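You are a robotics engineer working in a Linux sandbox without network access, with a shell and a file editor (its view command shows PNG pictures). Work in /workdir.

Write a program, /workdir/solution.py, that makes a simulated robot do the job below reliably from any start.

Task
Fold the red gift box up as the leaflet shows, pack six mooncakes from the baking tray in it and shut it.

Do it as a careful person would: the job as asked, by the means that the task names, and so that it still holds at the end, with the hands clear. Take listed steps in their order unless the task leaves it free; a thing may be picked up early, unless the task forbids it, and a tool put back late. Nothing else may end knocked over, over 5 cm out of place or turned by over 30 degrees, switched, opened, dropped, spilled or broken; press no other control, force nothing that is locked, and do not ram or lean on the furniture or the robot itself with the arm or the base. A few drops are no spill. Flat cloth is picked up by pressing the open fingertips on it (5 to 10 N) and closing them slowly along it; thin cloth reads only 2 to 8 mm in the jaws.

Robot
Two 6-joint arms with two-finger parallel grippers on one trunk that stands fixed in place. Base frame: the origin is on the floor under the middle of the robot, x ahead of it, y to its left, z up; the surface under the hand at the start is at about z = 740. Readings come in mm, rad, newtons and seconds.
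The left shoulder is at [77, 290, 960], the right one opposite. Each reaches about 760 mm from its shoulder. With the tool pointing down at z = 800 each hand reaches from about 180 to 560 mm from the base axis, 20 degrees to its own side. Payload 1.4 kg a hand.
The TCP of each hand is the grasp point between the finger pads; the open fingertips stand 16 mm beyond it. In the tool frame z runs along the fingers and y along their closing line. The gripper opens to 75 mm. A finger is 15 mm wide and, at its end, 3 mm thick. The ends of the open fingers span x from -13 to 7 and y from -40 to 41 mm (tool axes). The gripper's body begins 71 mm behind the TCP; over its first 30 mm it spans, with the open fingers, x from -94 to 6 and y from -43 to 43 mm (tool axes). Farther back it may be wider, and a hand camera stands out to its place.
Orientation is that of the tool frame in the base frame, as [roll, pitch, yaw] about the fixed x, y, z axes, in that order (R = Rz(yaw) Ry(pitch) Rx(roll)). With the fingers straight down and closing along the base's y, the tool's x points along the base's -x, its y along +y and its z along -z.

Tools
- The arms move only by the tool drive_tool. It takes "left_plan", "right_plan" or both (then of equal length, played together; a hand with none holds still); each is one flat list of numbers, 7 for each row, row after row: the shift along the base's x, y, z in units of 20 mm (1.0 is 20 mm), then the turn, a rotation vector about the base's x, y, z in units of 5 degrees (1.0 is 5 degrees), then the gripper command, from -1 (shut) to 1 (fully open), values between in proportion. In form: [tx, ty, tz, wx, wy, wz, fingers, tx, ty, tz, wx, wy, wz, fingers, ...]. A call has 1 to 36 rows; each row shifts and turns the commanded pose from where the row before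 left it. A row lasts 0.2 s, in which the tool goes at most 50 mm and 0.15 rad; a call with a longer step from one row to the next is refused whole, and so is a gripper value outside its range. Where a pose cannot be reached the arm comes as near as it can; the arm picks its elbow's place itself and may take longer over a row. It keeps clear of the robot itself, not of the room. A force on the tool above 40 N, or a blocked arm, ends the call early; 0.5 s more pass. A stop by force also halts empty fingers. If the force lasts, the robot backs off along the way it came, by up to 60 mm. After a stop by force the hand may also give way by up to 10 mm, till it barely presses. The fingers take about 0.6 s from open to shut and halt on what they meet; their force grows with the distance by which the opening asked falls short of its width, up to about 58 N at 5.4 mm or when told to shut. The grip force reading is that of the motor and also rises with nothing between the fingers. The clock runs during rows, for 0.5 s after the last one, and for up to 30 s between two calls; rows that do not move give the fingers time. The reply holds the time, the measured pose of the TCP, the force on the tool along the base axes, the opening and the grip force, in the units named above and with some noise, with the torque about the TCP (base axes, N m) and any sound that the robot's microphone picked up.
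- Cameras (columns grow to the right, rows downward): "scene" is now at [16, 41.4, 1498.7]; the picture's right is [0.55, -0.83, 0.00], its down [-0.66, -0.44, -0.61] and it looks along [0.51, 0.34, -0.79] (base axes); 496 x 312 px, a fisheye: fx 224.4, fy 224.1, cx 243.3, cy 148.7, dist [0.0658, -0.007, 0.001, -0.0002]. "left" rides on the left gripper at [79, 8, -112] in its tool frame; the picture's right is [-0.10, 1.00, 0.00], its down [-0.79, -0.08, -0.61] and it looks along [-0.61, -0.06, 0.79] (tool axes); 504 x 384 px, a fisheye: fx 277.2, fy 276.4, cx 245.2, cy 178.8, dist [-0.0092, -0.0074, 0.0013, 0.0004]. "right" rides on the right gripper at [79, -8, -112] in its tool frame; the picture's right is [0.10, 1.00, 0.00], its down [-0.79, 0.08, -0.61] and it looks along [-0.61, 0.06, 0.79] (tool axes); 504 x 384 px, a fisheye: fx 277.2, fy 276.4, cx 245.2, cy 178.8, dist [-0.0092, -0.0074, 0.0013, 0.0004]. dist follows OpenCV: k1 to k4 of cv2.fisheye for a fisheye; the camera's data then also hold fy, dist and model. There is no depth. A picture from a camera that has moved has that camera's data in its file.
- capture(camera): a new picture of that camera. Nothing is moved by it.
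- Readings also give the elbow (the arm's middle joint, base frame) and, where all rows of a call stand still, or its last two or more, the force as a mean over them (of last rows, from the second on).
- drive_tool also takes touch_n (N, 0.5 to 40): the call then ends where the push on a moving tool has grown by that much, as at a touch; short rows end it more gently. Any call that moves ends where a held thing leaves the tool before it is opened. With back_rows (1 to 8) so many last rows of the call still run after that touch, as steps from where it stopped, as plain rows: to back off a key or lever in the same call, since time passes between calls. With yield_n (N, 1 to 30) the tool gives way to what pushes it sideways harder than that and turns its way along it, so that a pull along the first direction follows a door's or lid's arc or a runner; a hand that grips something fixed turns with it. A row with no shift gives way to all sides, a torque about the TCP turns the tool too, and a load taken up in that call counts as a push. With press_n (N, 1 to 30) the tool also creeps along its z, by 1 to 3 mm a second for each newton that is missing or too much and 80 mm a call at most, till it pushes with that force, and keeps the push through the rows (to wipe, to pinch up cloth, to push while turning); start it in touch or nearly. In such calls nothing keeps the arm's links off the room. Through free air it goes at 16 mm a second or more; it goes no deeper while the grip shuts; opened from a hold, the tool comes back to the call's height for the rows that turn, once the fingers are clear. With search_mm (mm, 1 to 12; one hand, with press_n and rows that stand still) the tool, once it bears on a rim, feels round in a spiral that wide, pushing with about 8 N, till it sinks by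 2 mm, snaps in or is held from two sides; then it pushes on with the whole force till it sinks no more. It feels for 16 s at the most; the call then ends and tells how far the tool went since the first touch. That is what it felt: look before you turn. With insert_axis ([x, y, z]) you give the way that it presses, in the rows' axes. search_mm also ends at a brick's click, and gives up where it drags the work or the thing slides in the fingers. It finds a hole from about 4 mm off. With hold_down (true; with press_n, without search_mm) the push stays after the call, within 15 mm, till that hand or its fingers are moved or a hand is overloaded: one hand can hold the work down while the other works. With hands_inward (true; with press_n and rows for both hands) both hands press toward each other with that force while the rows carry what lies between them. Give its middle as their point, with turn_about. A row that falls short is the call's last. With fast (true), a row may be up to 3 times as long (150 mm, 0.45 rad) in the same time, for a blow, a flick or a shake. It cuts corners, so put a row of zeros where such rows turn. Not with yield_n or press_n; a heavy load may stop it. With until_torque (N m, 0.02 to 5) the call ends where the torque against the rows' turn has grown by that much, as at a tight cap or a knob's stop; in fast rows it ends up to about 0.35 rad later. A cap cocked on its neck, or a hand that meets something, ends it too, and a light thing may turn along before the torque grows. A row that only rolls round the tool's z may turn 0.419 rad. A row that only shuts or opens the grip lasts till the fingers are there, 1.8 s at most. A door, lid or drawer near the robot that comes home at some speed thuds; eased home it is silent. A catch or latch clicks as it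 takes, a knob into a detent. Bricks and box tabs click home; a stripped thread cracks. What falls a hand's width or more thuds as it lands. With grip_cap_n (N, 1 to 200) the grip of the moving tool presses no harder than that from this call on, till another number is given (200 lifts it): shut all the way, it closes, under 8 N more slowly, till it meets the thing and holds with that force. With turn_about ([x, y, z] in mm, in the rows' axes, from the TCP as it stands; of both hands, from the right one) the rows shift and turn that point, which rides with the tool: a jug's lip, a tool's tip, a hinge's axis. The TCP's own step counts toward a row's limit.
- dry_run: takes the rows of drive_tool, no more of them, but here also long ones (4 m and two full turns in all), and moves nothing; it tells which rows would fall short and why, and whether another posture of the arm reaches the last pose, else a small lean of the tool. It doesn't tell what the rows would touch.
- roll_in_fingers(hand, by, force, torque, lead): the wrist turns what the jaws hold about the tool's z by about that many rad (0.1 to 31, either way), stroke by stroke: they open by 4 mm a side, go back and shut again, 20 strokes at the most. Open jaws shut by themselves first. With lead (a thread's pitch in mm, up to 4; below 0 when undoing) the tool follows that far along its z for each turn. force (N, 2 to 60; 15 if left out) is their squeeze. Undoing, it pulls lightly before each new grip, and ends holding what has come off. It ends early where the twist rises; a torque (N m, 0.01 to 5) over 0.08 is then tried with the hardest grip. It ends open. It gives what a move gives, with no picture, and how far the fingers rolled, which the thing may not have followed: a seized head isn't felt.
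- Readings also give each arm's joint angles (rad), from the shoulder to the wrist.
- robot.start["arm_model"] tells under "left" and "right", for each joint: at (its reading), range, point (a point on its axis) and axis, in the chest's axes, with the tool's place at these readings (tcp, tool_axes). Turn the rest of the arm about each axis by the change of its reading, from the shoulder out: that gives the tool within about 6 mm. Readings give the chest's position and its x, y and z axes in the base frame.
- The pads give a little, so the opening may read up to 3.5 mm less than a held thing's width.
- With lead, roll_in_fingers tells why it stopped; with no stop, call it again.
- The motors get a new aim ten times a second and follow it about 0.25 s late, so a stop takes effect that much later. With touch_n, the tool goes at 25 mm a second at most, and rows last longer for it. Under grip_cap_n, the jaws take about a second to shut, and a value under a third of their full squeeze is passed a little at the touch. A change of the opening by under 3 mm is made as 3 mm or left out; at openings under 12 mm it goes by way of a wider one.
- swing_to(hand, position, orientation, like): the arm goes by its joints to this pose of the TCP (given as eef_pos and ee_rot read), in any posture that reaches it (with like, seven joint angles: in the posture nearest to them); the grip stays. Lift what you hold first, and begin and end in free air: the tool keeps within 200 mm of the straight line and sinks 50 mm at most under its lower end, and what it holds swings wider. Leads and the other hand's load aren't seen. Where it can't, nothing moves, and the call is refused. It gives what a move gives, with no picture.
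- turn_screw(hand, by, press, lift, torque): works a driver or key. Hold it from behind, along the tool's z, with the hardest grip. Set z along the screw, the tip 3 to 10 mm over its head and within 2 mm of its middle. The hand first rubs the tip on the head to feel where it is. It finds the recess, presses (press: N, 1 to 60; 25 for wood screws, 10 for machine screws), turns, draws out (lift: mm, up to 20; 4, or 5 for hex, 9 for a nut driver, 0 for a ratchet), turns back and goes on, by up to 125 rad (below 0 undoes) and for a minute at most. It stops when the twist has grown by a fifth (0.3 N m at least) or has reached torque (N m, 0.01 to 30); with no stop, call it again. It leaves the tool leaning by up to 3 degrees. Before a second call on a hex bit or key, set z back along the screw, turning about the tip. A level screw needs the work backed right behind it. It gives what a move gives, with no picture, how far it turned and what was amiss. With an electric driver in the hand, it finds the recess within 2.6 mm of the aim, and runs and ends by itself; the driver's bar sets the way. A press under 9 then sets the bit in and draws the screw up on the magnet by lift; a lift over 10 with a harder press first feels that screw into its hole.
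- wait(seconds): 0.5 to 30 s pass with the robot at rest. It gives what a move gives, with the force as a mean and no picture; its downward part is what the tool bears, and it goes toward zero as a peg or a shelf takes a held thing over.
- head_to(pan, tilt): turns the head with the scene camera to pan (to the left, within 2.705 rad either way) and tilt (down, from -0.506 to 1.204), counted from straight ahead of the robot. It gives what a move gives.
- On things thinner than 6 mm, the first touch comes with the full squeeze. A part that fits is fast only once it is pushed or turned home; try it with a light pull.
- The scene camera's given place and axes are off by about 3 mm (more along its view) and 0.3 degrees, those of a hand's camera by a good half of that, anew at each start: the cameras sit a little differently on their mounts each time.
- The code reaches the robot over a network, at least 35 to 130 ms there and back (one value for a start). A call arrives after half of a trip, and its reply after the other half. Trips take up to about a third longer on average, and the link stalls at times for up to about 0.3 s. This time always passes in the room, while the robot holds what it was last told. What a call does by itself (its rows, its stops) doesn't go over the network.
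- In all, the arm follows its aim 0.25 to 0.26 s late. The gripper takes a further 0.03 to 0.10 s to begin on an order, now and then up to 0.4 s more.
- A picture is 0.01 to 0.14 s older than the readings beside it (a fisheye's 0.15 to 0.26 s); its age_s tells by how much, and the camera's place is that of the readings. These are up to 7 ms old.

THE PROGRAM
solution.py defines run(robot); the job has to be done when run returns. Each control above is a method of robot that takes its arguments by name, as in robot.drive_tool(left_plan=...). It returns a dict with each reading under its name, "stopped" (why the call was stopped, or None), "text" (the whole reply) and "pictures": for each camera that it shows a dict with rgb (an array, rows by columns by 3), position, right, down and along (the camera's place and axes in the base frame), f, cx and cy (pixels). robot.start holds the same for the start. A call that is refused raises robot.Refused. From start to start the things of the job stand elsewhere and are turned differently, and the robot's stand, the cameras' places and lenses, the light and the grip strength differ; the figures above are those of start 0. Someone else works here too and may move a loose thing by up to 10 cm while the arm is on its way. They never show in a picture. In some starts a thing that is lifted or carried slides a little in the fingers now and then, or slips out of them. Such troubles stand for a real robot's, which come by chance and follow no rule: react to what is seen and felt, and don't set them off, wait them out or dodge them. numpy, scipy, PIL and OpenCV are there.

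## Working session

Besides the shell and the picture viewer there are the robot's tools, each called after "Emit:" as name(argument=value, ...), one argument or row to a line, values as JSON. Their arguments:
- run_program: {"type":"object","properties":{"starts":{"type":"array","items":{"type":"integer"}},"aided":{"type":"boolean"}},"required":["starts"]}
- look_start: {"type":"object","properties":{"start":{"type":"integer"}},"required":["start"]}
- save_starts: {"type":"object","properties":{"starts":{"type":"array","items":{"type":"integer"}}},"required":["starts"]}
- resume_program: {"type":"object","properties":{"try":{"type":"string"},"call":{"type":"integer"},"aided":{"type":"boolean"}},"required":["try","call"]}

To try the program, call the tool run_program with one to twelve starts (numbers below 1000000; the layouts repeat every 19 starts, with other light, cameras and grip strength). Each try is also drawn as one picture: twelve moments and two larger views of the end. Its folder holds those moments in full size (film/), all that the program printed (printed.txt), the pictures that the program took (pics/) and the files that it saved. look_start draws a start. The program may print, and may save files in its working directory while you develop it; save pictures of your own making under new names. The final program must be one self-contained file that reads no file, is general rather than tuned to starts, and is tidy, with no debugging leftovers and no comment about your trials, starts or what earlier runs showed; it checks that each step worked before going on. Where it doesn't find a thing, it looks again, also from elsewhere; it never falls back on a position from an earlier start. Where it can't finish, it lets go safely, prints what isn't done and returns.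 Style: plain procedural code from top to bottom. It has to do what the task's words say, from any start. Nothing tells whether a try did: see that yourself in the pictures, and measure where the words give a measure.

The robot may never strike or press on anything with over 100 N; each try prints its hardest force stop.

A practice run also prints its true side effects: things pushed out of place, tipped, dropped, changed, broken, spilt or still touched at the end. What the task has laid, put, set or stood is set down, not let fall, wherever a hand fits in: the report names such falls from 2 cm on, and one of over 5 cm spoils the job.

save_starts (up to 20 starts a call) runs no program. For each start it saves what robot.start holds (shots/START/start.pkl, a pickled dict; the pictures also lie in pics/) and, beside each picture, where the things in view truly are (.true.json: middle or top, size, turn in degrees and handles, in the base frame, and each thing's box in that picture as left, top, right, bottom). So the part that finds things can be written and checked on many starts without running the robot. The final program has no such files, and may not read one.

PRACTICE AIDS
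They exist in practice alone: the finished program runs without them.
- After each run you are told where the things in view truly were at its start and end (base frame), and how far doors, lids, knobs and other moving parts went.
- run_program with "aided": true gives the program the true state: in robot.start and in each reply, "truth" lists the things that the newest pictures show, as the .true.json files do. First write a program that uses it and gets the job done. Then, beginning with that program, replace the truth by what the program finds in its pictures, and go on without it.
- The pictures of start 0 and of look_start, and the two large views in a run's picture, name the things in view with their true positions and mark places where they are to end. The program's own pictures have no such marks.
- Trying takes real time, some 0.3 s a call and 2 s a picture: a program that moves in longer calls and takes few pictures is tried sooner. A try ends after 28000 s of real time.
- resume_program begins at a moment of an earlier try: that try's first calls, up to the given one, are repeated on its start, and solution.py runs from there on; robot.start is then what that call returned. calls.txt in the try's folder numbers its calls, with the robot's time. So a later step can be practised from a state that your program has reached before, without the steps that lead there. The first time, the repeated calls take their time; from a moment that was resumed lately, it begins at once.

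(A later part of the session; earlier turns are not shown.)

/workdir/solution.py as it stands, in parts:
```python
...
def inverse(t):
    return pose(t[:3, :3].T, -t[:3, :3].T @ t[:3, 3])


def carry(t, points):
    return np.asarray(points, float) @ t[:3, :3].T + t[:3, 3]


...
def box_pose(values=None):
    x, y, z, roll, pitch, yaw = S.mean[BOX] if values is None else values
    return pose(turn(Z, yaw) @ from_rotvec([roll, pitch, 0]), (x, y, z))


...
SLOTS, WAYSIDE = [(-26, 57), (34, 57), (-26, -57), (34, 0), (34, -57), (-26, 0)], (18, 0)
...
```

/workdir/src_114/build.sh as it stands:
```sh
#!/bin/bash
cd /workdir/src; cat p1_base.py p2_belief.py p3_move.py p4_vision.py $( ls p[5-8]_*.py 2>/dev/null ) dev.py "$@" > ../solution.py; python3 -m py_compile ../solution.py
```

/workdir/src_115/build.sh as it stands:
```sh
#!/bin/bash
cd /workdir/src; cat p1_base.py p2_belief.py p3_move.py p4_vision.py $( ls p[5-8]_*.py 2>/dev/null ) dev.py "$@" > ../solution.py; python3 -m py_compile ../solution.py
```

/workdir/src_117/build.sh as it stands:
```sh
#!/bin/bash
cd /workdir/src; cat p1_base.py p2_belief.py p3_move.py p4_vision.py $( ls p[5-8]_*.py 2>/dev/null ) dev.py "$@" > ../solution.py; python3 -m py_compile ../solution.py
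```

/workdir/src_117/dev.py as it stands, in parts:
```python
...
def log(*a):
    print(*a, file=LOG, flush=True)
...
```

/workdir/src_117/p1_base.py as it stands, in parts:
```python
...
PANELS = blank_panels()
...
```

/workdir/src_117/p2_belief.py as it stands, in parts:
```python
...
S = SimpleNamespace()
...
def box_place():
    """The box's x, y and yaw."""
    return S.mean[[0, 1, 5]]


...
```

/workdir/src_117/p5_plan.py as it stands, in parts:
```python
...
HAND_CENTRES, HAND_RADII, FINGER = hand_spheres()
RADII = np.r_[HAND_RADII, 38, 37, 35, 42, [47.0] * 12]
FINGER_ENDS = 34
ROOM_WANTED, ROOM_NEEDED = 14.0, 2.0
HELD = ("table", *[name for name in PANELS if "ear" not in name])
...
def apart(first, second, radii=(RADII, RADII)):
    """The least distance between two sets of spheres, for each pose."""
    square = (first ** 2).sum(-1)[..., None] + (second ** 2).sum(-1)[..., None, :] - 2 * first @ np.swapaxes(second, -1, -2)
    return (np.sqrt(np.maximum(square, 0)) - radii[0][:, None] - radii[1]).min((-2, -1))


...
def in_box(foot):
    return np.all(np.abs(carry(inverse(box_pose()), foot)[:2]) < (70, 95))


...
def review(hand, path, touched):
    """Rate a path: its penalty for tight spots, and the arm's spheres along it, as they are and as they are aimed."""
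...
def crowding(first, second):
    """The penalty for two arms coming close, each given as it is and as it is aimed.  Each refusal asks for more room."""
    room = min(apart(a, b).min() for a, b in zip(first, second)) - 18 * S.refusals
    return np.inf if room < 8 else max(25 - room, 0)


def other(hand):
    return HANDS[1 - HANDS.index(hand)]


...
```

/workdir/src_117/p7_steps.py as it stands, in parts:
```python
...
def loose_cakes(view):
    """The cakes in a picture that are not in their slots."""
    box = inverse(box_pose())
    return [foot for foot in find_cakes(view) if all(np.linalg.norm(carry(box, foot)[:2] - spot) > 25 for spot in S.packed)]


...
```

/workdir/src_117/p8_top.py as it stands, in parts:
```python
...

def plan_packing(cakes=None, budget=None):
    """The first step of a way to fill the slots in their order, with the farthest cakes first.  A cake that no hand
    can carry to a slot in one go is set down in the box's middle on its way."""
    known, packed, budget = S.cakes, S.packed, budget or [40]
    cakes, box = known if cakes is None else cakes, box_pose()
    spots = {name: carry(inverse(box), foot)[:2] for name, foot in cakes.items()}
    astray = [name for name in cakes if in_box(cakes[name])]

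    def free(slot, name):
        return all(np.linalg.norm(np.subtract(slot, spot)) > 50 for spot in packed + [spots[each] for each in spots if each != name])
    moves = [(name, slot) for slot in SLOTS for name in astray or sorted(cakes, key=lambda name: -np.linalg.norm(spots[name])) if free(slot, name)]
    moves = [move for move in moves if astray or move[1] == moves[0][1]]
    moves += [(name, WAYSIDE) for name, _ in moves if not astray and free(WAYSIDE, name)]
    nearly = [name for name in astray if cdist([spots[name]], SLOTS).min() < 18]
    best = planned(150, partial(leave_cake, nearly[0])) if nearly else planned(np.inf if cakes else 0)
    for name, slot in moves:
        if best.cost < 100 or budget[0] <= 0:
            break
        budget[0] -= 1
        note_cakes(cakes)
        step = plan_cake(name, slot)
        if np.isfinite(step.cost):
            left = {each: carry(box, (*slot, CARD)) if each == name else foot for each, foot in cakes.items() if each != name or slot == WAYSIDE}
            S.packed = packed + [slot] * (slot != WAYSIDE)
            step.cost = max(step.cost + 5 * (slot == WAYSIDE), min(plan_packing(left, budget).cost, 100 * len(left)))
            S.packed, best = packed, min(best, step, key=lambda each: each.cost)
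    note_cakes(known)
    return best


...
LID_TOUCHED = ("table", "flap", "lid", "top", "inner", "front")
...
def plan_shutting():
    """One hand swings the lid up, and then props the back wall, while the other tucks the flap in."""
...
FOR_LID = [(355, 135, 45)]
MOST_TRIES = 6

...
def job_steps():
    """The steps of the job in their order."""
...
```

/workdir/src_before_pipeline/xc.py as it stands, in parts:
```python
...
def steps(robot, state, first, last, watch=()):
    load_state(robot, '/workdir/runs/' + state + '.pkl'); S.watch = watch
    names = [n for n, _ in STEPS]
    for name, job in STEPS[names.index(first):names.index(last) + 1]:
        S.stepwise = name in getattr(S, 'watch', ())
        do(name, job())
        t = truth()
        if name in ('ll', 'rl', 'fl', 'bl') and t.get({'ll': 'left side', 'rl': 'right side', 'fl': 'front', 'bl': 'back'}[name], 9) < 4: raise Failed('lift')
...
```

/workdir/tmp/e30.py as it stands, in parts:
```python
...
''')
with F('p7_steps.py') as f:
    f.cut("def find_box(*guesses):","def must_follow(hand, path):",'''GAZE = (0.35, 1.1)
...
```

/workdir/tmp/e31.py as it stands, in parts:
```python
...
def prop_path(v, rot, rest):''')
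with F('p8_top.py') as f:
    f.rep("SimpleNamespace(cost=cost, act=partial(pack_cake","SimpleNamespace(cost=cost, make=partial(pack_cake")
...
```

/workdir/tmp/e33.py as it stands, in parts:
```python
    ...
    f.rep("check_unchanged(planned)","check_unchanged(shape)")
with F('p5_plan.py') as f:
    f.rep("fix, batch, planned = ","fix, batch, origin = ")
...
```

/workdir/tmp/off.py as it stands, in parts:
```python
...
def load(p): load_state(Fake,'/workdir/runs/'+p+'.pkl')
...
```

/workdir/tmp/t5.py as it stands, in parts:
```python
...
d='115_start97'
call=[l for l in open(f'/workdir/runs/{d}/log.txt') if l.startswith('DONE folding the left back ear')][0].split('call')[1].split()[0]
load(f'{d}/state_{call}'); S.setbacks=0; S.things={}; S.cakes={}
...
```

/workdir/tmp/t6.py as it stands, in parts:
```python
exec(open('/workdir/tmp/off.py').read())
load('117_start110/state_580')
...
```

```bash
cd /workdir; cat src/p3_move.py; python3 tmp/sw2.py 117_start121 602 697; echo; python3 tmp/sw2.py 117_start121 759 830
```

```text
# ---------------------------------------------------------------- moving

LAG = np.array([0.22, 0.72, 0.55, 0.6, 0.58, 0.45])      # degrees that friction holds each joint back
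GIVE = np.array([0.72, 0.72, 0.72, 5.7, 5.7, 5.7])      # degrees that each joint yields per N m


def step_to(tool, gap=None, push=(0, 0, 0), speed=110, angles=None, then=None, cost=0, guessed=False, held=0):
    """A waypoint: true tool pose, opening, force to press with there (N), speed on the way (mm/s), the creases that
    have changed by then, a function of the hand to call on arrival, how ill the pose suits its purpose, and whether
    the force is only a guess at what it takes to get there."""
    return SimpleNamespace(tool=tool, gap=gap, push=np.array(push, float), speed=speed, angles=angles or {}, then=then,
                           cost=cost, guessed=guessed, width=max(gap or 0, held))


def joints_to_reach(hand, tool):
    """The joint readings at which the tool truly has this pose."""
    arm, hidden = S.arm[hand], S.mean[ARMS[hand]]
    q = joints_for(arm, tool)
    for _ in range(2):
        read = chain(arm, q)[0]
        q = joints_for(arm, nudged(tool, difference(read, true_tool(arm, q, read, S.sense[hand], hidden))))
    return q


def aim_for(hand, q, sense, push):
    """The pose to command so that the soft arm comes to rest at q, pressing with this force."""
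    arm = S.arm[hand]
    tool, points, axes = chain(arm, q)
    torque = np.cross(axes, carry(tool, TIP * Z) - points) @ push / 1000
    return within_range(arm, q + LAG * sense + (1 + FLEX) * GIVE * torque)


def within_range(arm, q):
    return chain(arm, np.clip(q, np.maximum(arm.range[:, 0] + 1.2, (-180, -180, 17, -180, -180, -180)), arm.range[:, 1] - 1.2))[0]


def rows_through(hand, waypoints, counts):
    """Commanded poses and openings, one for each row, along the waypoints."""
    last = S.goal[hand] or step_to(tool_pose(hand))
    q, sense, gap, rows = read_joints(hand), S.sense[hand].copy(), S.gap[hand], []
    for point, count in zip(waypoints, counts):
        step, gap_end = difference(point.tool, last.tool), gap if point.gap is None else point.gap
        for t in np.arange(1, count + 1) / count:
            before, q = q, joints_to_reach(hand, nudged(last.tool, t * step))
            sense = np.clip(sense + (q - before) / 0.15, -1, 1)
            rows.append((aim_for(hand, q, sense, last.push + t * (point.push - last.push)), gap + t * (gap_end - gap)))
        last, gap = point, gap_end
    return rows


UNITS = np.array([20, 20, 20, 5, 5, 5])      # mm and degrees in a row of drive_tool


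def shortfall(hands):
    """If a hand that presses could not be aimed far enough in the last call: the number of that row, and the missing mm."""
    short = re.search(r"out of reach.*?row (\d+).*?short by ([\d.]+) mm and 0\.0", S.now["text"])
    pressing = any(S.goal[hand] and np.linalg.norm(S.goal[hand].push) > 5 for hand in hands)
    return (int(short[1]), float(short[2])) if short and pressing and not S.now["stopped"] else (0, np.inf)


def play(rows, **options):
    """Play rows of commanded poses and openings, given for one hand or both.  Returns how many were played in full."""
    steps = {}
    for hand, sequence in rows.items():
        poses = [S.aim[hand]] + [aim for aim, _ in sequence]
        steps[hand] = [difference(b, a) for a, b in zip(poses, poses[1:])]
    plans, sources = {hand: [] for hand in rows}, []
    for i in range(len(steps[hand])):
        pieces = int(max(max(np.linalg.norm(s[i][:3]) / 48, np.linalg.norm(s[i][3:]) / 8.3) for s in steps.values())) + 1
        sources += [i] * pieces
        for hand in rows:
            plans[hand] += [[*(steps[hand][i] / UNITS / pieces), np.clip(rows[hand][i][1] / 37.5 - 1, -1, 1)]] * pieces
    for first in range(0, len(sources), 36):
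        act("drive_tool", **{h + "_plan": np.ravel(p[first:first + 36]).tolist() for h, p in plans.items()}, **options)
        row, short = shortfall(rows)
        if row:
            for hand in rows:
                *whole, last = np.array(plans[hand])[:first + row, :6] * UNITS
                S.aim[hand] = reduce(nudged, [*whole, last * max(1 - short / (np.linalg.norm(last[:3]) + 0.1), 0)], S.aim[hand])
                S.gap[hand] = rows[hand][sources[first + row - 1]][1]
            trace("drive", S.now, rows)  #D
            return sources[first + row - 1]
        if S.now["stopped"] or "out of reach" in S.now["text"]:
            for hand in HANDS if S.now["stopped"] else rows:
                S.aim[hand] = read_pose(hand)
                S.gap[hand] = S.gap[hand] if hand in S.holding or S.now[hand + "_grip_force"] > 2 else S.now[hand + "_finger_gap"]
            trace("drive", S.now, rows)  #D
            row = re.search(r"row (\d+)", S.now["stopped"] or "")
            return sources[min(first + (int(row[1]) - 1 if row else 0), len(sources) - 1)]
    for hand, sequence in rows.items():
        S.aim[hand], S.gap[hand] = sequence[-1]
    trace("drive", S.now, rows)  #D
    return len(steps[hand])


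def send(rows, **options):
    """Play rows, and tell whether they ran to their end.  Card that slips off fingers which were not meant to hold it
    ends a call, too; then both hands take up their work again.  So does a hand that only presses a little less than asked."""
    idle = {hand: (S.aim[hand], S.gap[hand]) for hand in HANDS}
    for _ in range(8):
        count, played = len(next(iter(rows.values()))), play(rows, **options)
        stop, weaker = S.now["stopped"] or "", shortfall(rows)[1] < 15
        if played + weaker == count:
            return True
        if not weaker and ("left the tool" not in stop or any(f"({hand} hand)" in stop for hand in S.holding)):
            break
        rows, options = {hand: rows.get(hand, [idle[hand]] * count)[min(played + 1, count - 1):] for hand in (rows if weaker else HANDS)}, {}
    S.goal = {hand: None if stop or hand in rows else goal for hand, goal in S.goal.items()}
    return False


def move(paths, **options):
    """Take one hand or both through their waypoints, in step with each other."""
    counts = []
    for i in range(len(next(iter(paths.values())))):
        need = 1
        for hand, path in paths.items():
            last = path[i - 1] if i else S.goal[hand] or step_to(tool_pose(hand))
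            step = difference(path[i].tool, last.tool)
            gap = next((p.gap for p in path[:i][::-1] if p.gap is not None), S.gap[hand])
            squeeze = 0 if path[i].gap is None else abs(path[i].gap - gap)
            far = max(np.linalg.norm(step[:3]), 3.2 * np.linalg.norm(step[3:]), squeeze, 2 * np.linalg.norm(path[i].push - last.push))
            need = max(need, int(np.ceil(far / (0.2 * path[i].speed))))
        counts.append(need)
    rows = {hand: rows_through(hand, path, counts) for hand, path in paths.items()}
    for hand, path in paths.items():
        S.goal[hand] = path[-1]
    return send(rows, **options)


def allowed(hand, path):
    """Ask the robot whether it would play a path, with the other arm where it is."""
    aims = [S.aim[hand]] + [aim for aim, _ in rows_through(hand, path, [1] * len(path))][:36]
    rows = [[*(difference(b, a) / UNITS), -1] for a, b in zip(aims, aims[1:])]
    text = ask("dry_run", **{hand + "_plan": np.ravel(rows).tolist()})["text"]
    if "fall short" in text: log('DRY', text[:200])  #D
    S.refusals += "other arm" in text
    return "fall short" not in text


def go(hand, *waypoints, **options):
    return move({hand: list(waypoints)}, **options)


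def tip_error(hand, point):
    return carry(tool_pose(hand), TIP * Z) - carry(point.tool, TIP * Z)


def got_there(hand):
    """Whether the hand has reached its waypoint, rather than landed on something."""
    error = tip_error(hand, S.goal[hand])
    return bool(error[2] < 9 and np.linalg.norm(error) < 15)


def recall_aim(hand):
    """A stop leaves the commanded pose unknown by some millimetres.  In free air, the readings tell where it is."""
    if np.linalg.norm(tip_error(hand, S.goal[hand])) > 4:
        log('RECALL', hand, tip_error(hand, S.goal[hand]))  #D
        S.aim[hand] = nudged(S.aim[hand], 0.85 * difference(aim_for(hand, read_joints(hand), S.sense[hand], np.zeros(3)), S.aim[hand]))


def settle(hand):
    """In free air: creep joint by joint until the tool is where it was sent."""
    arm, goal = S.arm[hand], S.goal[hand]
    for _ in range(4):
        if np.linalg.norm(tip_error(hand, goal) * (1, 1, 0.4)) < 1.5:
            return
        q = read_joints(hand)
        aimed = joints_for(arm, S.aim[hand])
        error = joints_to_reach(hand, goal.tool) - q
        lead = aimed - q
        against = np.maximum(0.55 * LAG - lead * np.sign(error), 0)
        ahead = aimed + np.where(np.abs(error) > 0.06, error + against * np.sign(error), 0)
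        send({hand: [(within_range(arm, ahead), S.gap[hand])] * 2})
look [-6.9  4.8  1.1]; 
===== shutting the lid; look [-6.9  4.7  1.1]; 606l(250,117)e(-2,1,-5) 30/-1/60; 607l(217,152)e(-2,0,-5) 43/1/60; 608l(176,184)e(-1,2,-2) 53/3/60; 609l(132,200)e(-1,2,-3) 65/5/63; 610l(86,206)e(0,2,-2) 76/7/64; 611l(40,203)e(0,2,-2) 88/9/66; 612l(3,191)e(1,1,-1) 90/20/69; 613l(-30,169)e(0,1,-1) -/36/69; look [-6.7  4.5  1.1]; 617r(-17,139)e(0,-1,0) 90/36/69; 618r(-40,119)e(-4,-2,-6) -/44/60 BOX(-1,-2,0); 621r(-59,109)e(-4,-3,-3) -/55/60 BOX(-2,-2,0); 622r(-65,105)e(-3,-2,-2) -/60/60; 623r(-67,102)e(0,0,0) -/65/60; look [-6.6  2.4  0.7]; 627l(84,2)e(2,0,-1) 90/65/60; 628r(-28,89)e(0,0,0) 90/65/116; 629r(-28,89)e(0,0,1) 90/65/116;  BOX(-1,-2,0);  BOX(-14,-9,2);  BOX(-2,-1,0); 
TROUBLE a stroke was cut short; look [-7.5  5.1  1. ]flap=61/67; 
===== folding the flap; look [-7.2  5.   1.1]; 639r(104,193)e(-4,0,-1) -/-/67; 640r(110,197)e(1,0,3) -/-/47; 641r(100,178)e(-2,-2,-3) 48/-/94; 643r(55,208)e(-3,4,-3) 46/-/67; look [-8.3  5.   0.7]; look [-8.   4.8  0.7]; 
===== shutting the lid; look [-7.3  4.9  0.8]; 650l(133,146)e(-2,1,-4) 46/36/67; 651l(105,154)e(-2,3,-3) 56/37/67; 652l(80,145)e(-1,1,-2) 63/41/67; 653l(69,107)e(-2,1,-2) 73/44/67; 654l(60,89)e(-3,2,-2) 79/51/67; 655l(45,82)e(-2,2,-2) 87/55/67; look [-4.6  3.5  0.8]; look [-4.3  2.2  0.7]; 660r(-46,114)e(-6,-1,-6) 88/55/67; 661r(-65,95)e(-8,-2,-7) -/62/67; 664r(-73,87)e(-7,-2,-7) -/69/67; 665r(-72,93)e(-6,0,-4) -/69/67; 666r(-70,98)e(-5,1,-2) -/68/67; look [-5.7  2.   1.1]; 670l(84,3)e(2,-1,0) 90/68/67; 671r(-27,88)e(1,-1,-1) 90/66/116; 672r(-27,88)e(0,-1,0) 90/65/116;  BOX(-15,-11,2); 
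TROUBLE a stroke was cut short; look [-7.4  5.8  0.8]; 
===== folding the flap; look [-7.2  5.7  1. ];  BOX(-5,-5,-1);  BOX(86,74,-2); look [-6.2  6.4  0.4]; look [-6.2  6.6  0.4]; look [-6.   6.7  0.4]; 691r(106,199)e(-1,0,4) -/-/68; 692r(109,200)e(2,0,5) 43/41/48 BOX(-2,0,-1); 693r(104,170)e(2,-2,-6) 44/-/112; 695r(51,209)e(-1,3,-5) 43/-/68; look [-6.7  6.3  1.2]; 
===== shutting the lid

look [-6.4  6.5  1.2]; look [-6.1  6.5  1.2];  BOX(-3,-3,0);  BOX(-60,-58,-1); look [-6.3  5.1  1.2]; look [-6.2  5.3  1.2]; look [-6.1  5.7  1.1]; 772l(136,146)e(-1,2,-3) 44/38/70; 773l(106,153)e(-2,3,-4) 54/39/70; 774l(82,149)e(2,2,-2) 61/42/70; 775l(68,112)e(0,1,1) 68/47/70; 776l(55,93)e(-6,4,5) 74/58/70; 777l(59,89)e(-5,4,5) 74/58/70; 778l(43,81)e(-6,4,2) 84/61/70; look [-3.6  3.4  1.1]; 782r(-39,117)e(0,-1,0) 84/61/70; 783r(-68,92)e(-8,-1,-6) 90/64/70; 786r(-74,85)e(-7,-1,-6) -/70/70; 787r(-71,92)e(-4,-1,-4) -/68/70; 788r(-68,100)e(-2,0,-1) -/67/70; look [-5.1  3.3  1.3]; 792l(84,2)e(2,1,-1) 90/67/70; 793r(-25,90)e(2,-2,2) 90/64/119; 794r(-26,88)e(1,-2,0) 90/65/117; 795r(-27,88)e(1,-2,-1) 90/65/117;  BOX(-1,-2,1);  BOX(-10,-6,1); 
TROUBLE a stroke was cut short; look [-6.1  5.3  0.9]; 
===== folding the flap; look [-5.8  5.3  1.1];  BOX(-3,-3,0);  BOX(89,70,-1); look [-6.1  7.5  0.3]; look [-6.1  7.6  0.3]; look [-6.   7.6  0.3]; 814r(102,196)e(-1,-2,0) -/-/70; 815r(105,201)e(2,-2,5) 46/-/48 BOX(-1,1,-1); 816r(98,172)e(0,-2,-5) 45/-/111; 818r(45,205)e(-1,2,-5) 44/-/70; look [-6.5  7.5  0.8]; look [-6.3  7.5  0.7]; 
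===== shutting the lid; look [-6.4  7.6  0.8];  BOX(-2,2,0);  BOX(-88,-104,-1); look [-6.8  5.8  1. ]; look [-6.9  5.7  1.2]
```

```bash
cd /workdir; grep -h "out of reach" runs/117_start121/log.txt | sed -E "s/^(#[0-9]+).*\['/\1 /" | cut -c1-200; grep -E "^(732|733|#732|#733)" runs/117_start121/calls.txt | cut -c1-300;  python3 tmp/sw2.py 117_start109 600 660 | tail -3
```

```text
#628 right hand out of reach, approached as far as the arm can: row 8 (row 8: the arm would meet the other arm; short by 14.0']
#629 right hand out of reach, approached as far as the arm can: row 1 (row 1: the arm would meet the other arm; short by 23.0']
#671 right hand out of reach, approached as far as the arm can: row 8 (row 8: the arm would meet the other arm; short by 8.0 ']
#672 right hand out of reach, approached as far as the arm can: row 1 (row 1: the arm would meet the other arm; short by 15.0']
#732 right hand out of reach, approached as far as the arm can: row 8 (row 8: the arm would meet the other arm; short by 12.0']
#733 right hand out of reach, approached as far as the arm can: row 1 (row 1: the arm would meet the other arm; short by 22.0']
#793 right hand out of reach, approached as far as the arm can: row 7 (row 7: the arm would meet the other arm; short by 4.0 ']
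#794 right hand out of reach, approached as far as the arm can: row 1 (row 1: the arm would meet the other arm; short by 3.0 ']
#795 right hand out of reach, approached as far as the arm can: row 1 (row 1: the arm would meet the other arm; short by 17.0']
732 1728.9 s drive_tool
733 1729.7 s drive_tool
===== shutting the lid; look [-2.3  0.9 -0.3]; 626l(250,120)e(-2,0,-3) 31/-1/60; 627l(218,156)e(-1,1,-3) 43/1/60; 628l(178,184)e(0,-1,-3) 55/3/60; 629l(134,202)e(2,2,-2) 66/5/61; 630l(85,205)e(1,2,-4) 77/7/67; 631l(38,204)e(1,3,-2) 90/8/66; 632l(3,192)e(2,1,-1) 90/21/68; 633l(-30,170)e(1,0,0) -/35/68; look [-2.   1.8 -0.4]; 637r(-16,141)e(-1,-1,1) -/35/68; 638r(-40,120)e(-4,-1,-6) -/44/60; 641r(-57,110)e(-3,0,-3) -/55/60; 642r(-64,105)e(-2,0,-2) -/61/60; 643r(-67,102)e(1,1,1) -/65/60; look [-1.5  0.1 -0.7]; 647l(83,4)e(1,-1,2) 90/65/60 BOX(-1,-2,0); 648r(-27,89)e(0,-3,0) 90/65/116; 649r(-28,87)e(-1,-3,-1) 90/66/116;  BOX(-5,-6,-1);  BOX(-2,-1,1);  BOX(-3,-1,1); 
TROUBLE a stroke was cut short; look [-3.2  2.  -0.5]flap=60/66; 
===== folding the flap; look [-2.8  2.  -0.4]back=45/50 lid=42/37; 659r(104,194)e(-4,-2,0) -/-/66; 660r(108,197)e(0,-2,3) 46/39/47
```

```bash
cd /workdir; cat > tmp/t7.py <<'E'
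exec(open('/workdir/tmp/off.py').read())
import re
for d in sys.argv[1:]:
    L=open(f'/workdir/runs/{d}/log.txt').read()
    m=re.search(r'DONE packing mooncake 6 call (\d+)',L)
    if not m: continue
    load(f'{d}/state_{m[1]}')
    S.setbacks=0
    after=L[m.end():]; first=after[:after.find('TROUBLE')] if 'TROUBLE' in after else after
    p=plan_shutting()
    if not np.isfinite(p.cost): print(d,'inf'); continue
    hand,swing,tuck,prop=p.make.args
    w=review(hand,tuck()[5:],LID_TOUCHED); h=review(other(hand),prop(),("table",*PANELS))
    out=[]
    for a,b in zip(w.spheres,h.spheres):
        b=b[-1]
        D=np.linalg.norm(a[:,:,None]-b[None,None],axis=-1)-RADII[:,None]-RADII
        i=np.unravel_index(D.argmin(),D.shape); out.append((round(D.min()),*map(int,i)))
    r=prop.args[1]; t=tuck.args[1]
    print(d,np.round(box_place()),round(p.cost),hand,out,'prop z',np.round(r[:,2],2),'x',np.round(r[:,0],1),'tuck z',np.round(t[:,2],2),'x',np.round(t[:,0],1),'MOVED' if 'MOVE' in first else '','REFUSED' if 'other arm' in first else '',flush=True)
E
(OMP_NUM_THREADS=1 python3 tmp/t7.py $(cd runs; ls -d 115_start*) > tmp/o1.txt &  OMP_NUM_THREADS=1 python3 tmp/t7.py $(cd runs; ls -d 117_start*) > tmp/o2.txt; wait); cat tmp/o1.txt tmp/o2.txt
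```

```text
115_start100 [369. 129.  43.] 13 right [(26, 4, 74, 78), (18, 4, 0, 70)] prop z [-0.2  0.  -1. ] x [0. 1. 0.] tuck z [ 0.   0.3 -0.9] x [0.  0.9 0.3]  
115_start101 [351. 130.  43.] 18 right [(47, 4, 49, 53), (19, 6, 3, 63)] prop z [-0.2 -0.5 -0.8] x [-0.1  0.9 -0.5] tuck z [ 0.   0.6 -0.8] x [ 0.  -0.8 -0.6]  
115_start102 [353. 136.  43.] 22 right [(45, 4, 42, 50), (9, 4, 71, 79)] prop z [-0.2 -0.5 -0.8] x [-0.1  0.9 -0.5] tuck z [ 0.   0.3 -0.9] x [0.  0.9 0.3]  
115_start103 [315. 106.  53.] 19 right [(45, 4, 42, 50), (13, 4, 2, 70)] prop z [-0.2 -0.5 -0.8] x [-0.1  0.9 -0.5] tuck z [ 0.   0.3 -0.9] x [0.  0.9 0.3]  
115_start104 [354. 129.  43.] 17 right [(25, 4, 74, 78), (8, 4, 0, 70)] prop z [-0.2  0.  -1. ] x [0. 1. 0.] tuck z [ 0.   0.3 -0.9] x [0.  0.9 0.3]  
115_start105 [353. 132.  43.] 19 right [(45, 4, 42, 50), (12, 4, 2, 70)] prop z [-0.2 -0.5 -0.8] x [-0.1  0.9 -0.5] tuck z [ 0.   0.3 -0.9] x [0.  0.9 0.3]  
115_start106 [352. 131.  43.] 20 right [(45, 4, 42, 50), (11, 4, 71, 79)] prop z [-0.2 -0.5 -0.8] x [-0.1  0.9 -0.5] tuck z [ 0.   0.3 -0.9] x [0.  0.9 0.3]  
115_start95 [350. 133.  42.] 13 right [(24, 4, 74, 78), (16, 4, 0, 70)] prop z [-0.2  0.  -1. ] x [0. 1. 0.] tuck z [ 0.   0.3 -0.9] x [0.  0.9 0.3]  
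115_start96 [330. 148.  45.] 16 right [(23, 4, 74, 78), (11, 4, 0, 70)] prop z [-0.2  0.  -1. ] x [0. 1. 0.] tuck z [ 0.   0.3 -0.9] x [0.  0.9 0.3]  
115_start97 [349. 125.  44.] 19 right [(45, 4, 42, 50), (14, 4, 71, 79)] prop z [-0.2 -0.5 -0.8] x [-0.1  0.9 -0.5] tuck z [ 0.   0.3 -0.9] x [0.  0.9 0.3]  
115_start98 [392. 137.  35.] 18 right [(23, 4, 74, 78), (12, 4, 46, 77)] prop z [-0.2  0.  -1. ] x [0. 1. 0.] tuck z [ 0.   0.3 -0.9] x [0.  0.9 0.3]  REFUSED
115_start99 [349. 133.  44.] 19 right [(45, 4, 42, 50), (13, 4, 2, 70)] prop z [-0.2 -0.5 -0.8] x [-0.1  0.9 -0.5] tuck z [ 0.   0.3 -0.9] x [0.  0.9 0.3]  
117_start107 [347. 138.  43.] 17 right [(45, 4, 42, 50), (17, 4, 2, 70)] prop z [-0.2 -0.5 -0.8] x [-0.1  0.9 -0.5] tuck z [ 0.   0.3 -0.9] x [0.  0.9 0.3]  
117_start108 [356. 133.  42.] 19 right [(14, 4, 74, 78), (8, 4, 41, 77)] prop z [-0.2  0.  -1. ] x [0. 1. 0.] tuck z [ 0.   0.6 -0.8] x [ 0.  -0.8 -0.6]  REFUSED
117_start109 [350. 131.  44.] 23 right [(47, 4, 49, 53), (9, 4, 43, 78)] prop z [-0.2 -0.5 -0.8] x [-0.1  0.9 -0.5] tuck z [ 0.   0.6 -0.8] x [ 0.  -0.8 -0.6]  REFUSED
117_start111 [356. 131.  44.] 17 right [(45, 4, 42, 50), (16, 4, 2, 70)] prop z [-0.2 -0.5 -0.8] x [-0.1  0.9 -0.5] tuck z [ 0.   0.3 -0.9] x [0.  0.9 0.3]  
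117_start112 [351. 135.  44.] 20 right [(45, 4, 42, 50), (11, 4, 71, 79)] prop z [-0.2 -0.5 -0.8] x [-0.1  0.9 -0.5] tuck z [ 0.   0.3 -0.9] x [0.  0.9 0.3]  
117_start113 [350. 135.  44.] 17 right [(25, 4, 74, 78), (10, 4, 2, 70)] prop z [-0.2  0.  -1. ] x [0. 1. 0.] tuck z [ 0.   0.3 -0.9] x [0.  0.9 0.3]  
117_start115 [331. 155.  44.] 17 right [(23, 4, 74, 78), (9, 4, 0, 70)] prop z [-0.2  0.  -1. ] x [0. 1. 0.] tuck z [ 0.   0.3 -0.9] x [0.  0.9 0.3]  
117_start121 [315. 123.  45.] 23 right [(47, 4, 49, 53), (9, 4, 62, 78)] prop z [-0.2 -0.5 -0.8] x [-0.1  0.9 -0.5] tuck z [ 0.   0.6 -0.8] x [ 0.  -0.8 -0.6]  REFUSED
117_start122 [317. 118.  45.] 21 right [(45, 4, 42, 50), (9, 4, 2, 70)] prop z [-0.2 -0.5 -0.8] x [-0.1  0.9 -0.5] tuck z [ 0.   0.3 -0.9] x [0.  0.9 0.3]  
117_start123 [353. 134.  43.] 15 right [(25, 4, 74, 78), (11, 4, 0, 70)] prop z [-0.2  0.  -1. ] x [0. 1. 0.] tuck z [ 0.   0.3 -0.9] x [0.  0.9 0.3]  
117_start124 [355. 132.  43.] 18 right [(45, 4, 42, 50), (13, 4, 2, 70)] prop z [-0.2 -0.5 -0.8] x [-0.1  0.9 -0.5] tuck z [ 0.   0.3 -0.9] x [0.  0.9 0.3]  
```

```bash
cd /workdir; for d in runs/11[57]_start*; do awk -v d=$d '/^=====/{s=$0} /other arm/{print d, s, substr($0,1,5)}' $d/log.txt; done | uniq | cut -c6-100 | awk '{k=$1 $3 $4 $5; if(k!=p) print; p=k}'; grep -h TROUBLE -B0 runs/11[57]_start*/log.txt | sort | uniq -c; for d in runs/11[57]_start*; do awk '/^=====/{s=$0} /^TROUBLE/{print s, $0}' $d/log.txt; done | sed 's/mooncake [0-9]/mooncake/' | sort | uniq -c | sort -rn
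```

```text
115_start104 ===== starting the right side DRY r
115_start98 ===== shutting the lid #692 
117_start108 ===== shutting the lid #605 
117_start109 ===== shutting the lid #648 
117_start121 ===== shutting the lid #628 
117_start123 ===== starting the right side DRY r
     55 --
      4 TROUBLE a panel has moved
     45 TROUBLE a stroke was cut short
      3 TROUBLE no pose of the hands fits
      2 TROUBLE the arm cannot follow
      2 TROUBLE the cake has moved
     21 ===== folding the right back ear in TROUBLE a stroke was cut short
      9 ===== shutting the lid TROUBLE a stroke was cut short
      7 ===== packing mooncake TROUBLE a stroke was cut short
      3 ===== rolling the front wall over the ears TROUBLE a stroke was cut short
      3 ===== packing mooncake TROUBLE no pose of the hands fits
      2 ===== starting the right side TROUBLE the arm cannot follow
      2 ===== packing mooncake TROUBLE the cake has moved
      2 ===== folding the right wing TROUBLE a stroke was cut short
      2 ===== folding the left wing TROUBLE a stroke was cut short
      1 ===== starting the right wing TROUBLE a panel has moved
      1 ===== rolling the front wall over the ears TROUBLE a panel has moved
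      1 ===== folding the right front ear in TROUBLE a panel has moved
      1 ===== folding the left side up TROUBLE a stroke was cut short
      1 ===== folding the left front ear in TROUBLE a panel has moved
```

```bash
cd /workdir/src; python3 - <<'E'
import sys
sys.path.insert(0,'/workdir/tmp'); from ed import F
with F('p5_plan.py') as f:
    f.rep('''RADII = np.r_[HAND_RADII, 38, 37, 35, 42, [47.0] * 12]
''','''RADII = np.r_[HAND_RADII, 38, 37, 35, 42, [47.0] * 12]
GUARDED = np.r_[HAND_RADII, 38, 37, 35, 52, 57, [47.0] * 11]      # the robot keeps its other arm farther from a cuff
''')
    f.rep('''    room = min(apart(a, b).min() for a, b in zip(first, second)) - 18 * S.refusals
''','''    room = min(apart(a, b, (radii, radii)).min() for a, b, radii in zip(first, second, (RADII, GUARDED))) - 18 * S.refusals
''')
with F('p7_steps.py') as f:
    f.rep('''    """The cakes in a picture that are not in their slots."""''','''    """The cakes in a picture that are not packed ones."""''')
    f.rep("- spot) > 25 for spot in S.packed)]","- spot) > 38 for spot in S.packed)]")
with F('p8_top.py') as f:
    f.cut('def plan_packing(','    nearly = [name','''def plan_packing(cakes=None, budget=None):
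    """The first step of a way to fill the slots in their order: cakes that are astray in the box come first, then the
    farthest ones.  A cake that no hand can carry to a slot in one go is set down in the box's middle on its way."""
    known, packed, budget = S.cakes, S.packed, budget or [40]
    cakes, box, chance = known if cakes is None else cakes, box_pose(), np.random.default_rng(S.setbacks)
    spots = {name: carry(inverse(box), foot)[:2] for name, foot in cakes.items()}
    order = sorted(cakes, key=lambda name: chance.uniform(0, 150 * max(S.setbacks - 1, 0)) - np.linalg.norm(spots[name]))
    astray = [name for name in order if in_box(cakes[name])]

    def free(slot, name=None):
        return all(np.linalg.norm(np.subtract(slot, spot)) > 50 for spot in packed + [spots[each] for each in spots if each != name])
    open_places = [slot for slot in SLOTS if free(slot)][:1] + [WAYSIDE] * (free(WAYSIDE) and not astray)
    moves = [(name, slot) for slot in SLOTS for name in astray if free(slot, name)]
    moves += [(name, slot) for slot in open_places for name in order if name not in astray]
''')
    f.rep("MOST_TRIES = 6","MOST_TRIES = 10")
E
./build.sh; cd ..; sed -n '/^def plan_packing/,/^def leave_cake/p' solution.py
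cat > tmp/t8.py <<'E'
exec(open('/workdir/tmp/off.py').read())
import re
G=GUARDED
for d in sys.argv[1:]:
    L=open(f'/workdir/runs/{d}/log.txt').read()
    done=re.findall(r'DONE (.*?) call (\d+)',L); steps={s.what:s for s in job_steps()}
    out=[]
    for (a,n),(b,m) in zip(done,done[1:]):
        if n==m or not re.search('side|ear|rolling|folding the (left|right) wing|raising|shutting',b) or 'room' in b: continue
        cs=[]
        for GUARDED in (RADII,G):
            load(f'{d}/state_{n}'); S.setbacks=0; S.refusals=0
            cs.append(steps[b].planner().cost)
        if abs(cs[0]-cs[1])>1: out.append(f'{b}: {cs[0]:.0f}->{cs[1]:.0f}')
    print(d,'; '.join(out),flush=True)
E
(OMP_NUM_THREADS=1 timeout 560 python3 tmp/t8.py 117_start121 117_start108 117_start123 115_start96 > tmp/o1.txt 2>&1 &  OMP_NUM_THREADS=1 timeout 560 python3 tmp/t8.py 117_start109 115_start104 115_start98 117_start124 > tmp/o2.txt 2>&1; wait); cat tmp/o1.txt tmp/o2.txt
```

```text
def plan_packing(cakes=None, budget=None):
    """The first step of a way to fill the slots in their order: cakes that are astray in the box come first, then the
    farthest ones.  A cake that no hand can carry to a slot in one go is set down in the box's middle on its way."""
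    known, packed, budget = S.cakes, S.packed, budget or [40]
    cakes, box, chance = known if cakes is None else cakes, box_pose(), np.random.default_rng(S.setbacks)
    spots = {name: carry(inverse(box), foot)[:2] for name, foot in cakes.items()}
    order = sorted(cakes, key=lambda name: chance.uniform(0, 150 * max(S.setbacks - 1, 0)) - np.linalg.norm(spots[name]))
    astray = [name for name in order if in_box(cakes[name])]

    def free(slot, name=None):
        return all(np.linalg.norm(np.subtract(slot, spot)) > 50 for spot in packed + [spots[each] for each in spots if each != name])
    open_places = [slot for slot in SLOTS if free(slot)][:1] + [WAYSIDE] * (free(WAYSIDE) and not astray)
    moves = [(name, slot) for slot in SLOTS for name in astray if free(slot, name)]
    moves += [(name, slot) for slot in open_places for name in order if name not in astray]
    nearly = [name for name in astray if cdist([spots[name]], SLOTS).min() < 18]
    best = planned(150, partial(leave_cake, nearly[0])) if nearly else planned(np.inf if cakes else 0)
    for name, slot in moves:
        if best.cost < 100 or budget[0] <= 0:
            break
        budget[0] -= 1
        note_cakes(cakes)
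        step = plan_cake(name, slot)
        if np.isfinite(step.cost):
            left = {each: carry(box, (*slot, CARD)) if each == name else foot for each, foot in cakes.items() if each != name or slot == WAYSIDE}
            S.packed = packed + [slot] * (slot != WAYSIDE)
            step.cost = max(step.cost + 5 * (slot == WAYSIDE), min(plan_packing(left, budget).cost, 100 * len(left)))
            S.packed, best = packed, min(best, step, key=lambda each: each.cost)
    note_cakes(known)
    return best


def leave_cake(name):
117_start121 
117_start108 folding the right side up: 4->5
117_start123 
117_start109 
115_start104 
115_start98 
```

```bash
cd /workdir; sed -i 's/for a,b in zip(w.spheres,h.spheres):/for a,b,R in zip(w.spheres,h.spheres,(RADII,GUARDED)):/; s/-RADII\[:,None\]-RADII/-R[:,None]-R/' tmp/t7.py; (OMP_NUM_THREADS=1 python3 tmp/t7.py $(cd runs; ls -d 115_start*) > tmp/o1.txt &  OMP_NUM_THREADS=1 python3 tmp/t7.py $(cd runs; ls -d 117_start*) > tmp/o2.txt; wait); cat tmp/o1.txt tmp/o2.txt | cut -c5- | sed 's/prop z/p/; s/tuck z/t/; s/ x \[[^]]*\]//g'
```

```text
start100 [369. 129.  43.] 17 right [(26, 4, 74, 78), (10, 4, 48, 77)] p [-0.2  0.  -1. ] t [ 0.   0.3 -0.9]  
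start101 [351. 130.  43.] 21 right [(45, 4, 42, 50), (10, 4, 71, 78)] p [-0.2 -0.5 -0.8] t [ 0.   0.3 -0.9]  
start102 [353. 136.  43.] 22 right [(45, 4, 42, 50), (9, 4, 71, 78)] p [-0.2 -0.5 -0.8] t [ 0.   0.3 -0.9]  
start103 [315. 106.  53.] 19 right [(45, 4, 42, 50), (13, 4, 2, 70)] p [-0.2 -0.5 -0.8] t [ 0.   0.3 -0.9]  
start104 [354. 129.  43.] 18 right [(45, 4, 42, 50), (15, 6, 0, 63)] p [-0.2 -0.5 -0.8] t [ 0.   0.3 -0.9]  
start105 [353. 132.  43.] 19 right [(45, 4, 42, 50), (12, 4, 2, 70)] p [-0.2 -0.5 -0.8] t [ 0.   0.3 -0.9]  
start106 [352. 131.  43.] 21 right [(45, 4, 42, 50), (8, 4, 71, 78)] p [-0.2 -0.5 -0.8] t [ 0.   0.3 -0.9]  
start95 [350. 133.  42.] 21 right [(45, 4, 42, 50), (10, 4, 2, 70)] p [-0.2 -0.5 -0.8] t [ 0.   0.3 -0.9]  
start96 [330. 148.  45.] 19 right [(36, 4, 74, 78), (12, 4, 2, 70)] p [-0.2 -0.5 -0.8] t [ 0.   0.2 -1. ]  
start97 [349. 125.  44.] 19 right [(45, 4, 42, 50), (12, 4, 71, 78)] p [-0.2 -0.5 -0.8] t [ 0.   0.3 -0.9]  
start98 inf
start99 [349. 133.  44.] 19 right [(45, 4, 42, 50), (13, 4, 2, 70)] p [-0.2 -0.5 -0.8] t [ 0.   0.3 -0.9]  
start107 [347. 138.  43.] 17 right [(45, 4, 42, 50), (17, 4, 2, 70)] p [-0.2 -0.5 -0.8] t [ 0.   0.3 -0.9]  
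start108 [356. 133.  42.] 19 right [(45, 4, 42, 50), (13, 4, 2, 70)] p [-0.2 -0.5 -0.8] t [ 0.   0.3 -0.9]  REFUSED
start109 inf
start111 [356. 131.  44.] 17 right [(45, 4, 42, 50), (16, 4, 2, 70)] p [-0.2 -0.5 -0.8] t [ 0.   0.3 -0.9]  
start112 [351. 135.  44.] 20 right [(45, 4, 42, 50), (11, 4, 71, 79)] p [-0.2 -0.5 -0.8] t [ 0.   0.3 -0.9]  
start113 [350. 135.  44.] 18 right [(25, 4, 74, 78), (8, 4, 48, 77)] p [-0.2  0.  -1. ] t [ 0.   0.3 -0.9]  
start115 [331. 155.  44.] 20 right [(34, 4, 74, 78), (10, 4, 71, 78)] p [-0.2 -0.5 -0.8] t [ 0.   0.2 -1. ]  
start121 inf
start122 [317. 118.  45.] 21 right [(45, 4, 42, 50), (9, 4, 2, 70)] p [-0.2 -0.5 -0.8] t [ 0.   0.3 -0.9]  
start123 [353. 134.  43.] 17 right [(25, 4, 74, 78), (8, 4, 48, 77)] p [-0.2  0.  -1. ] t [ 0.   0.3 -0.9]  
start124 [355. 132.  43.] 18 right [(45, 4, 42, 50), (13, 4, 2, 70)] p [-0.2 -0.5 -0.8] t [ 0.   0.3 -0.9]  
```

```bash
cd /workdir/src; python3 - <<'E'
import sys
sys.path.insert(0,'/workdir/tmp'); from ed import F
with F('p5_plan.py') as f:
    f.cut('''    room = min(apart(a, b, (radii, radii))''','''def other(hand)''','''    real, aimed = (apart(a, b, (radii, radii)).min() - 18 * S.refusals for a, b, radii in zip(first, second, (RADII, GUARDED)))
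    return np.inf if real < 8 or aimed < 0 else max(25 - min(real, aimed), 0) + 6 * max(8 - aimed, 0)


''')
E
./build.sh; cd ..; sed -n '/^def crowding/,/^def choose/p' solution.py;  (OMP_NUM_THREADS=1 python3 tmp/t7.py 115_start98 117_start109 115_start100 115_start106 117_start108 > tmp/o1.txt &  OMP_NUM_THREADS=1 python3 tmp/t7.py 117_start121 117_start113 117_start123 115_start104 > tmp/o2.txt; wait); cat tmp/o1.txt tmp/o2.txt | cut -c5- | sed 's/prop z/p/; s/tuck z/t/; s/ x \[[^]]*\]//g'
```

```text
def crowding(first, second):
    """The penalty for two arms coming close, each given as it is and as it is aimed.  Each refusal asks for more room."""
    real, aimed = (apart(a, b, (radii, radii)).min() - 18 * S.refusals for a, b, radii in zip(first, second, (RADII, GUARDED)))
    return np.inf if real < 8 or aimed < 0 else max(25 - min(real, aimed), 0) + 6 * max(8 - aimed, 0)


def other(hand):
    return HANDS[1 - HANDS.index(hand)]


def choose(choices, touched, holds=None, held_things=HELD, hands=HANDS):
start98 [392. 137.  35.] 29 right [(45, 4, 42, 50), (6, 4, 2, 70)] p [-0.2 -0.5 -0.8] t [ 0.   0.3 -0.9]  REFUSED
start109 [350. 131.  44.] 27 right [(45, 4, 42, 50), (7, 4, 71, 79)] p [-0.2 -0.5 -0.8] t [ 0.   0.3 -0.9]  REFUSED
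start100 [369. 129.  43.] 17 right [(26, 4, 74, 78), (10, 4, 48, 77)] p [-0.2  0.  -1. ] t [ 0.   0.3 -0.9]  
start106 [352. 131.  43.] 21 right [(45, 4, 42, 50), (8, 4, 71, 78)] p [-0.2 -0.5 -0.8] t [ 0.   0.3 -0.9]  
start108 [356. 133.  42.] 19 right [(45, 4, 42, 50), (13, 4, 2, 70)] p [-0.2 -0.5 -0.8] t [ 0.   0.3 -0.9]  REFUSED
start121 [315. 123.  45.] 33 right [(45, 4, 42, 50), (5, 3, 0, 63)] p [-0.2 -0.5 -0.8] t [ 0.   0.3 -0.9]  REFUSED
start113 [350. 135.  44.] 18 right [(25, 4, 74, 78), (8, 4, 48, 77)] p [-0.2  0.  -1. ] t [ 0.   0.3 -0.9]  
start123 [353. 134.  43.] 17 right [(25, 4, 74, 78), (8, 4, 48, 77)] p [-0.2  0.  -1. ] t [ 0.   0.3 -0.9]  
start104 [354. 129.  43.] 18 right [(45, 4, 42, 50), (15, 6, 0, 63)] p [-0.2 -0.5 -0.8] t [ 0.   0.3 -0.9]  
```

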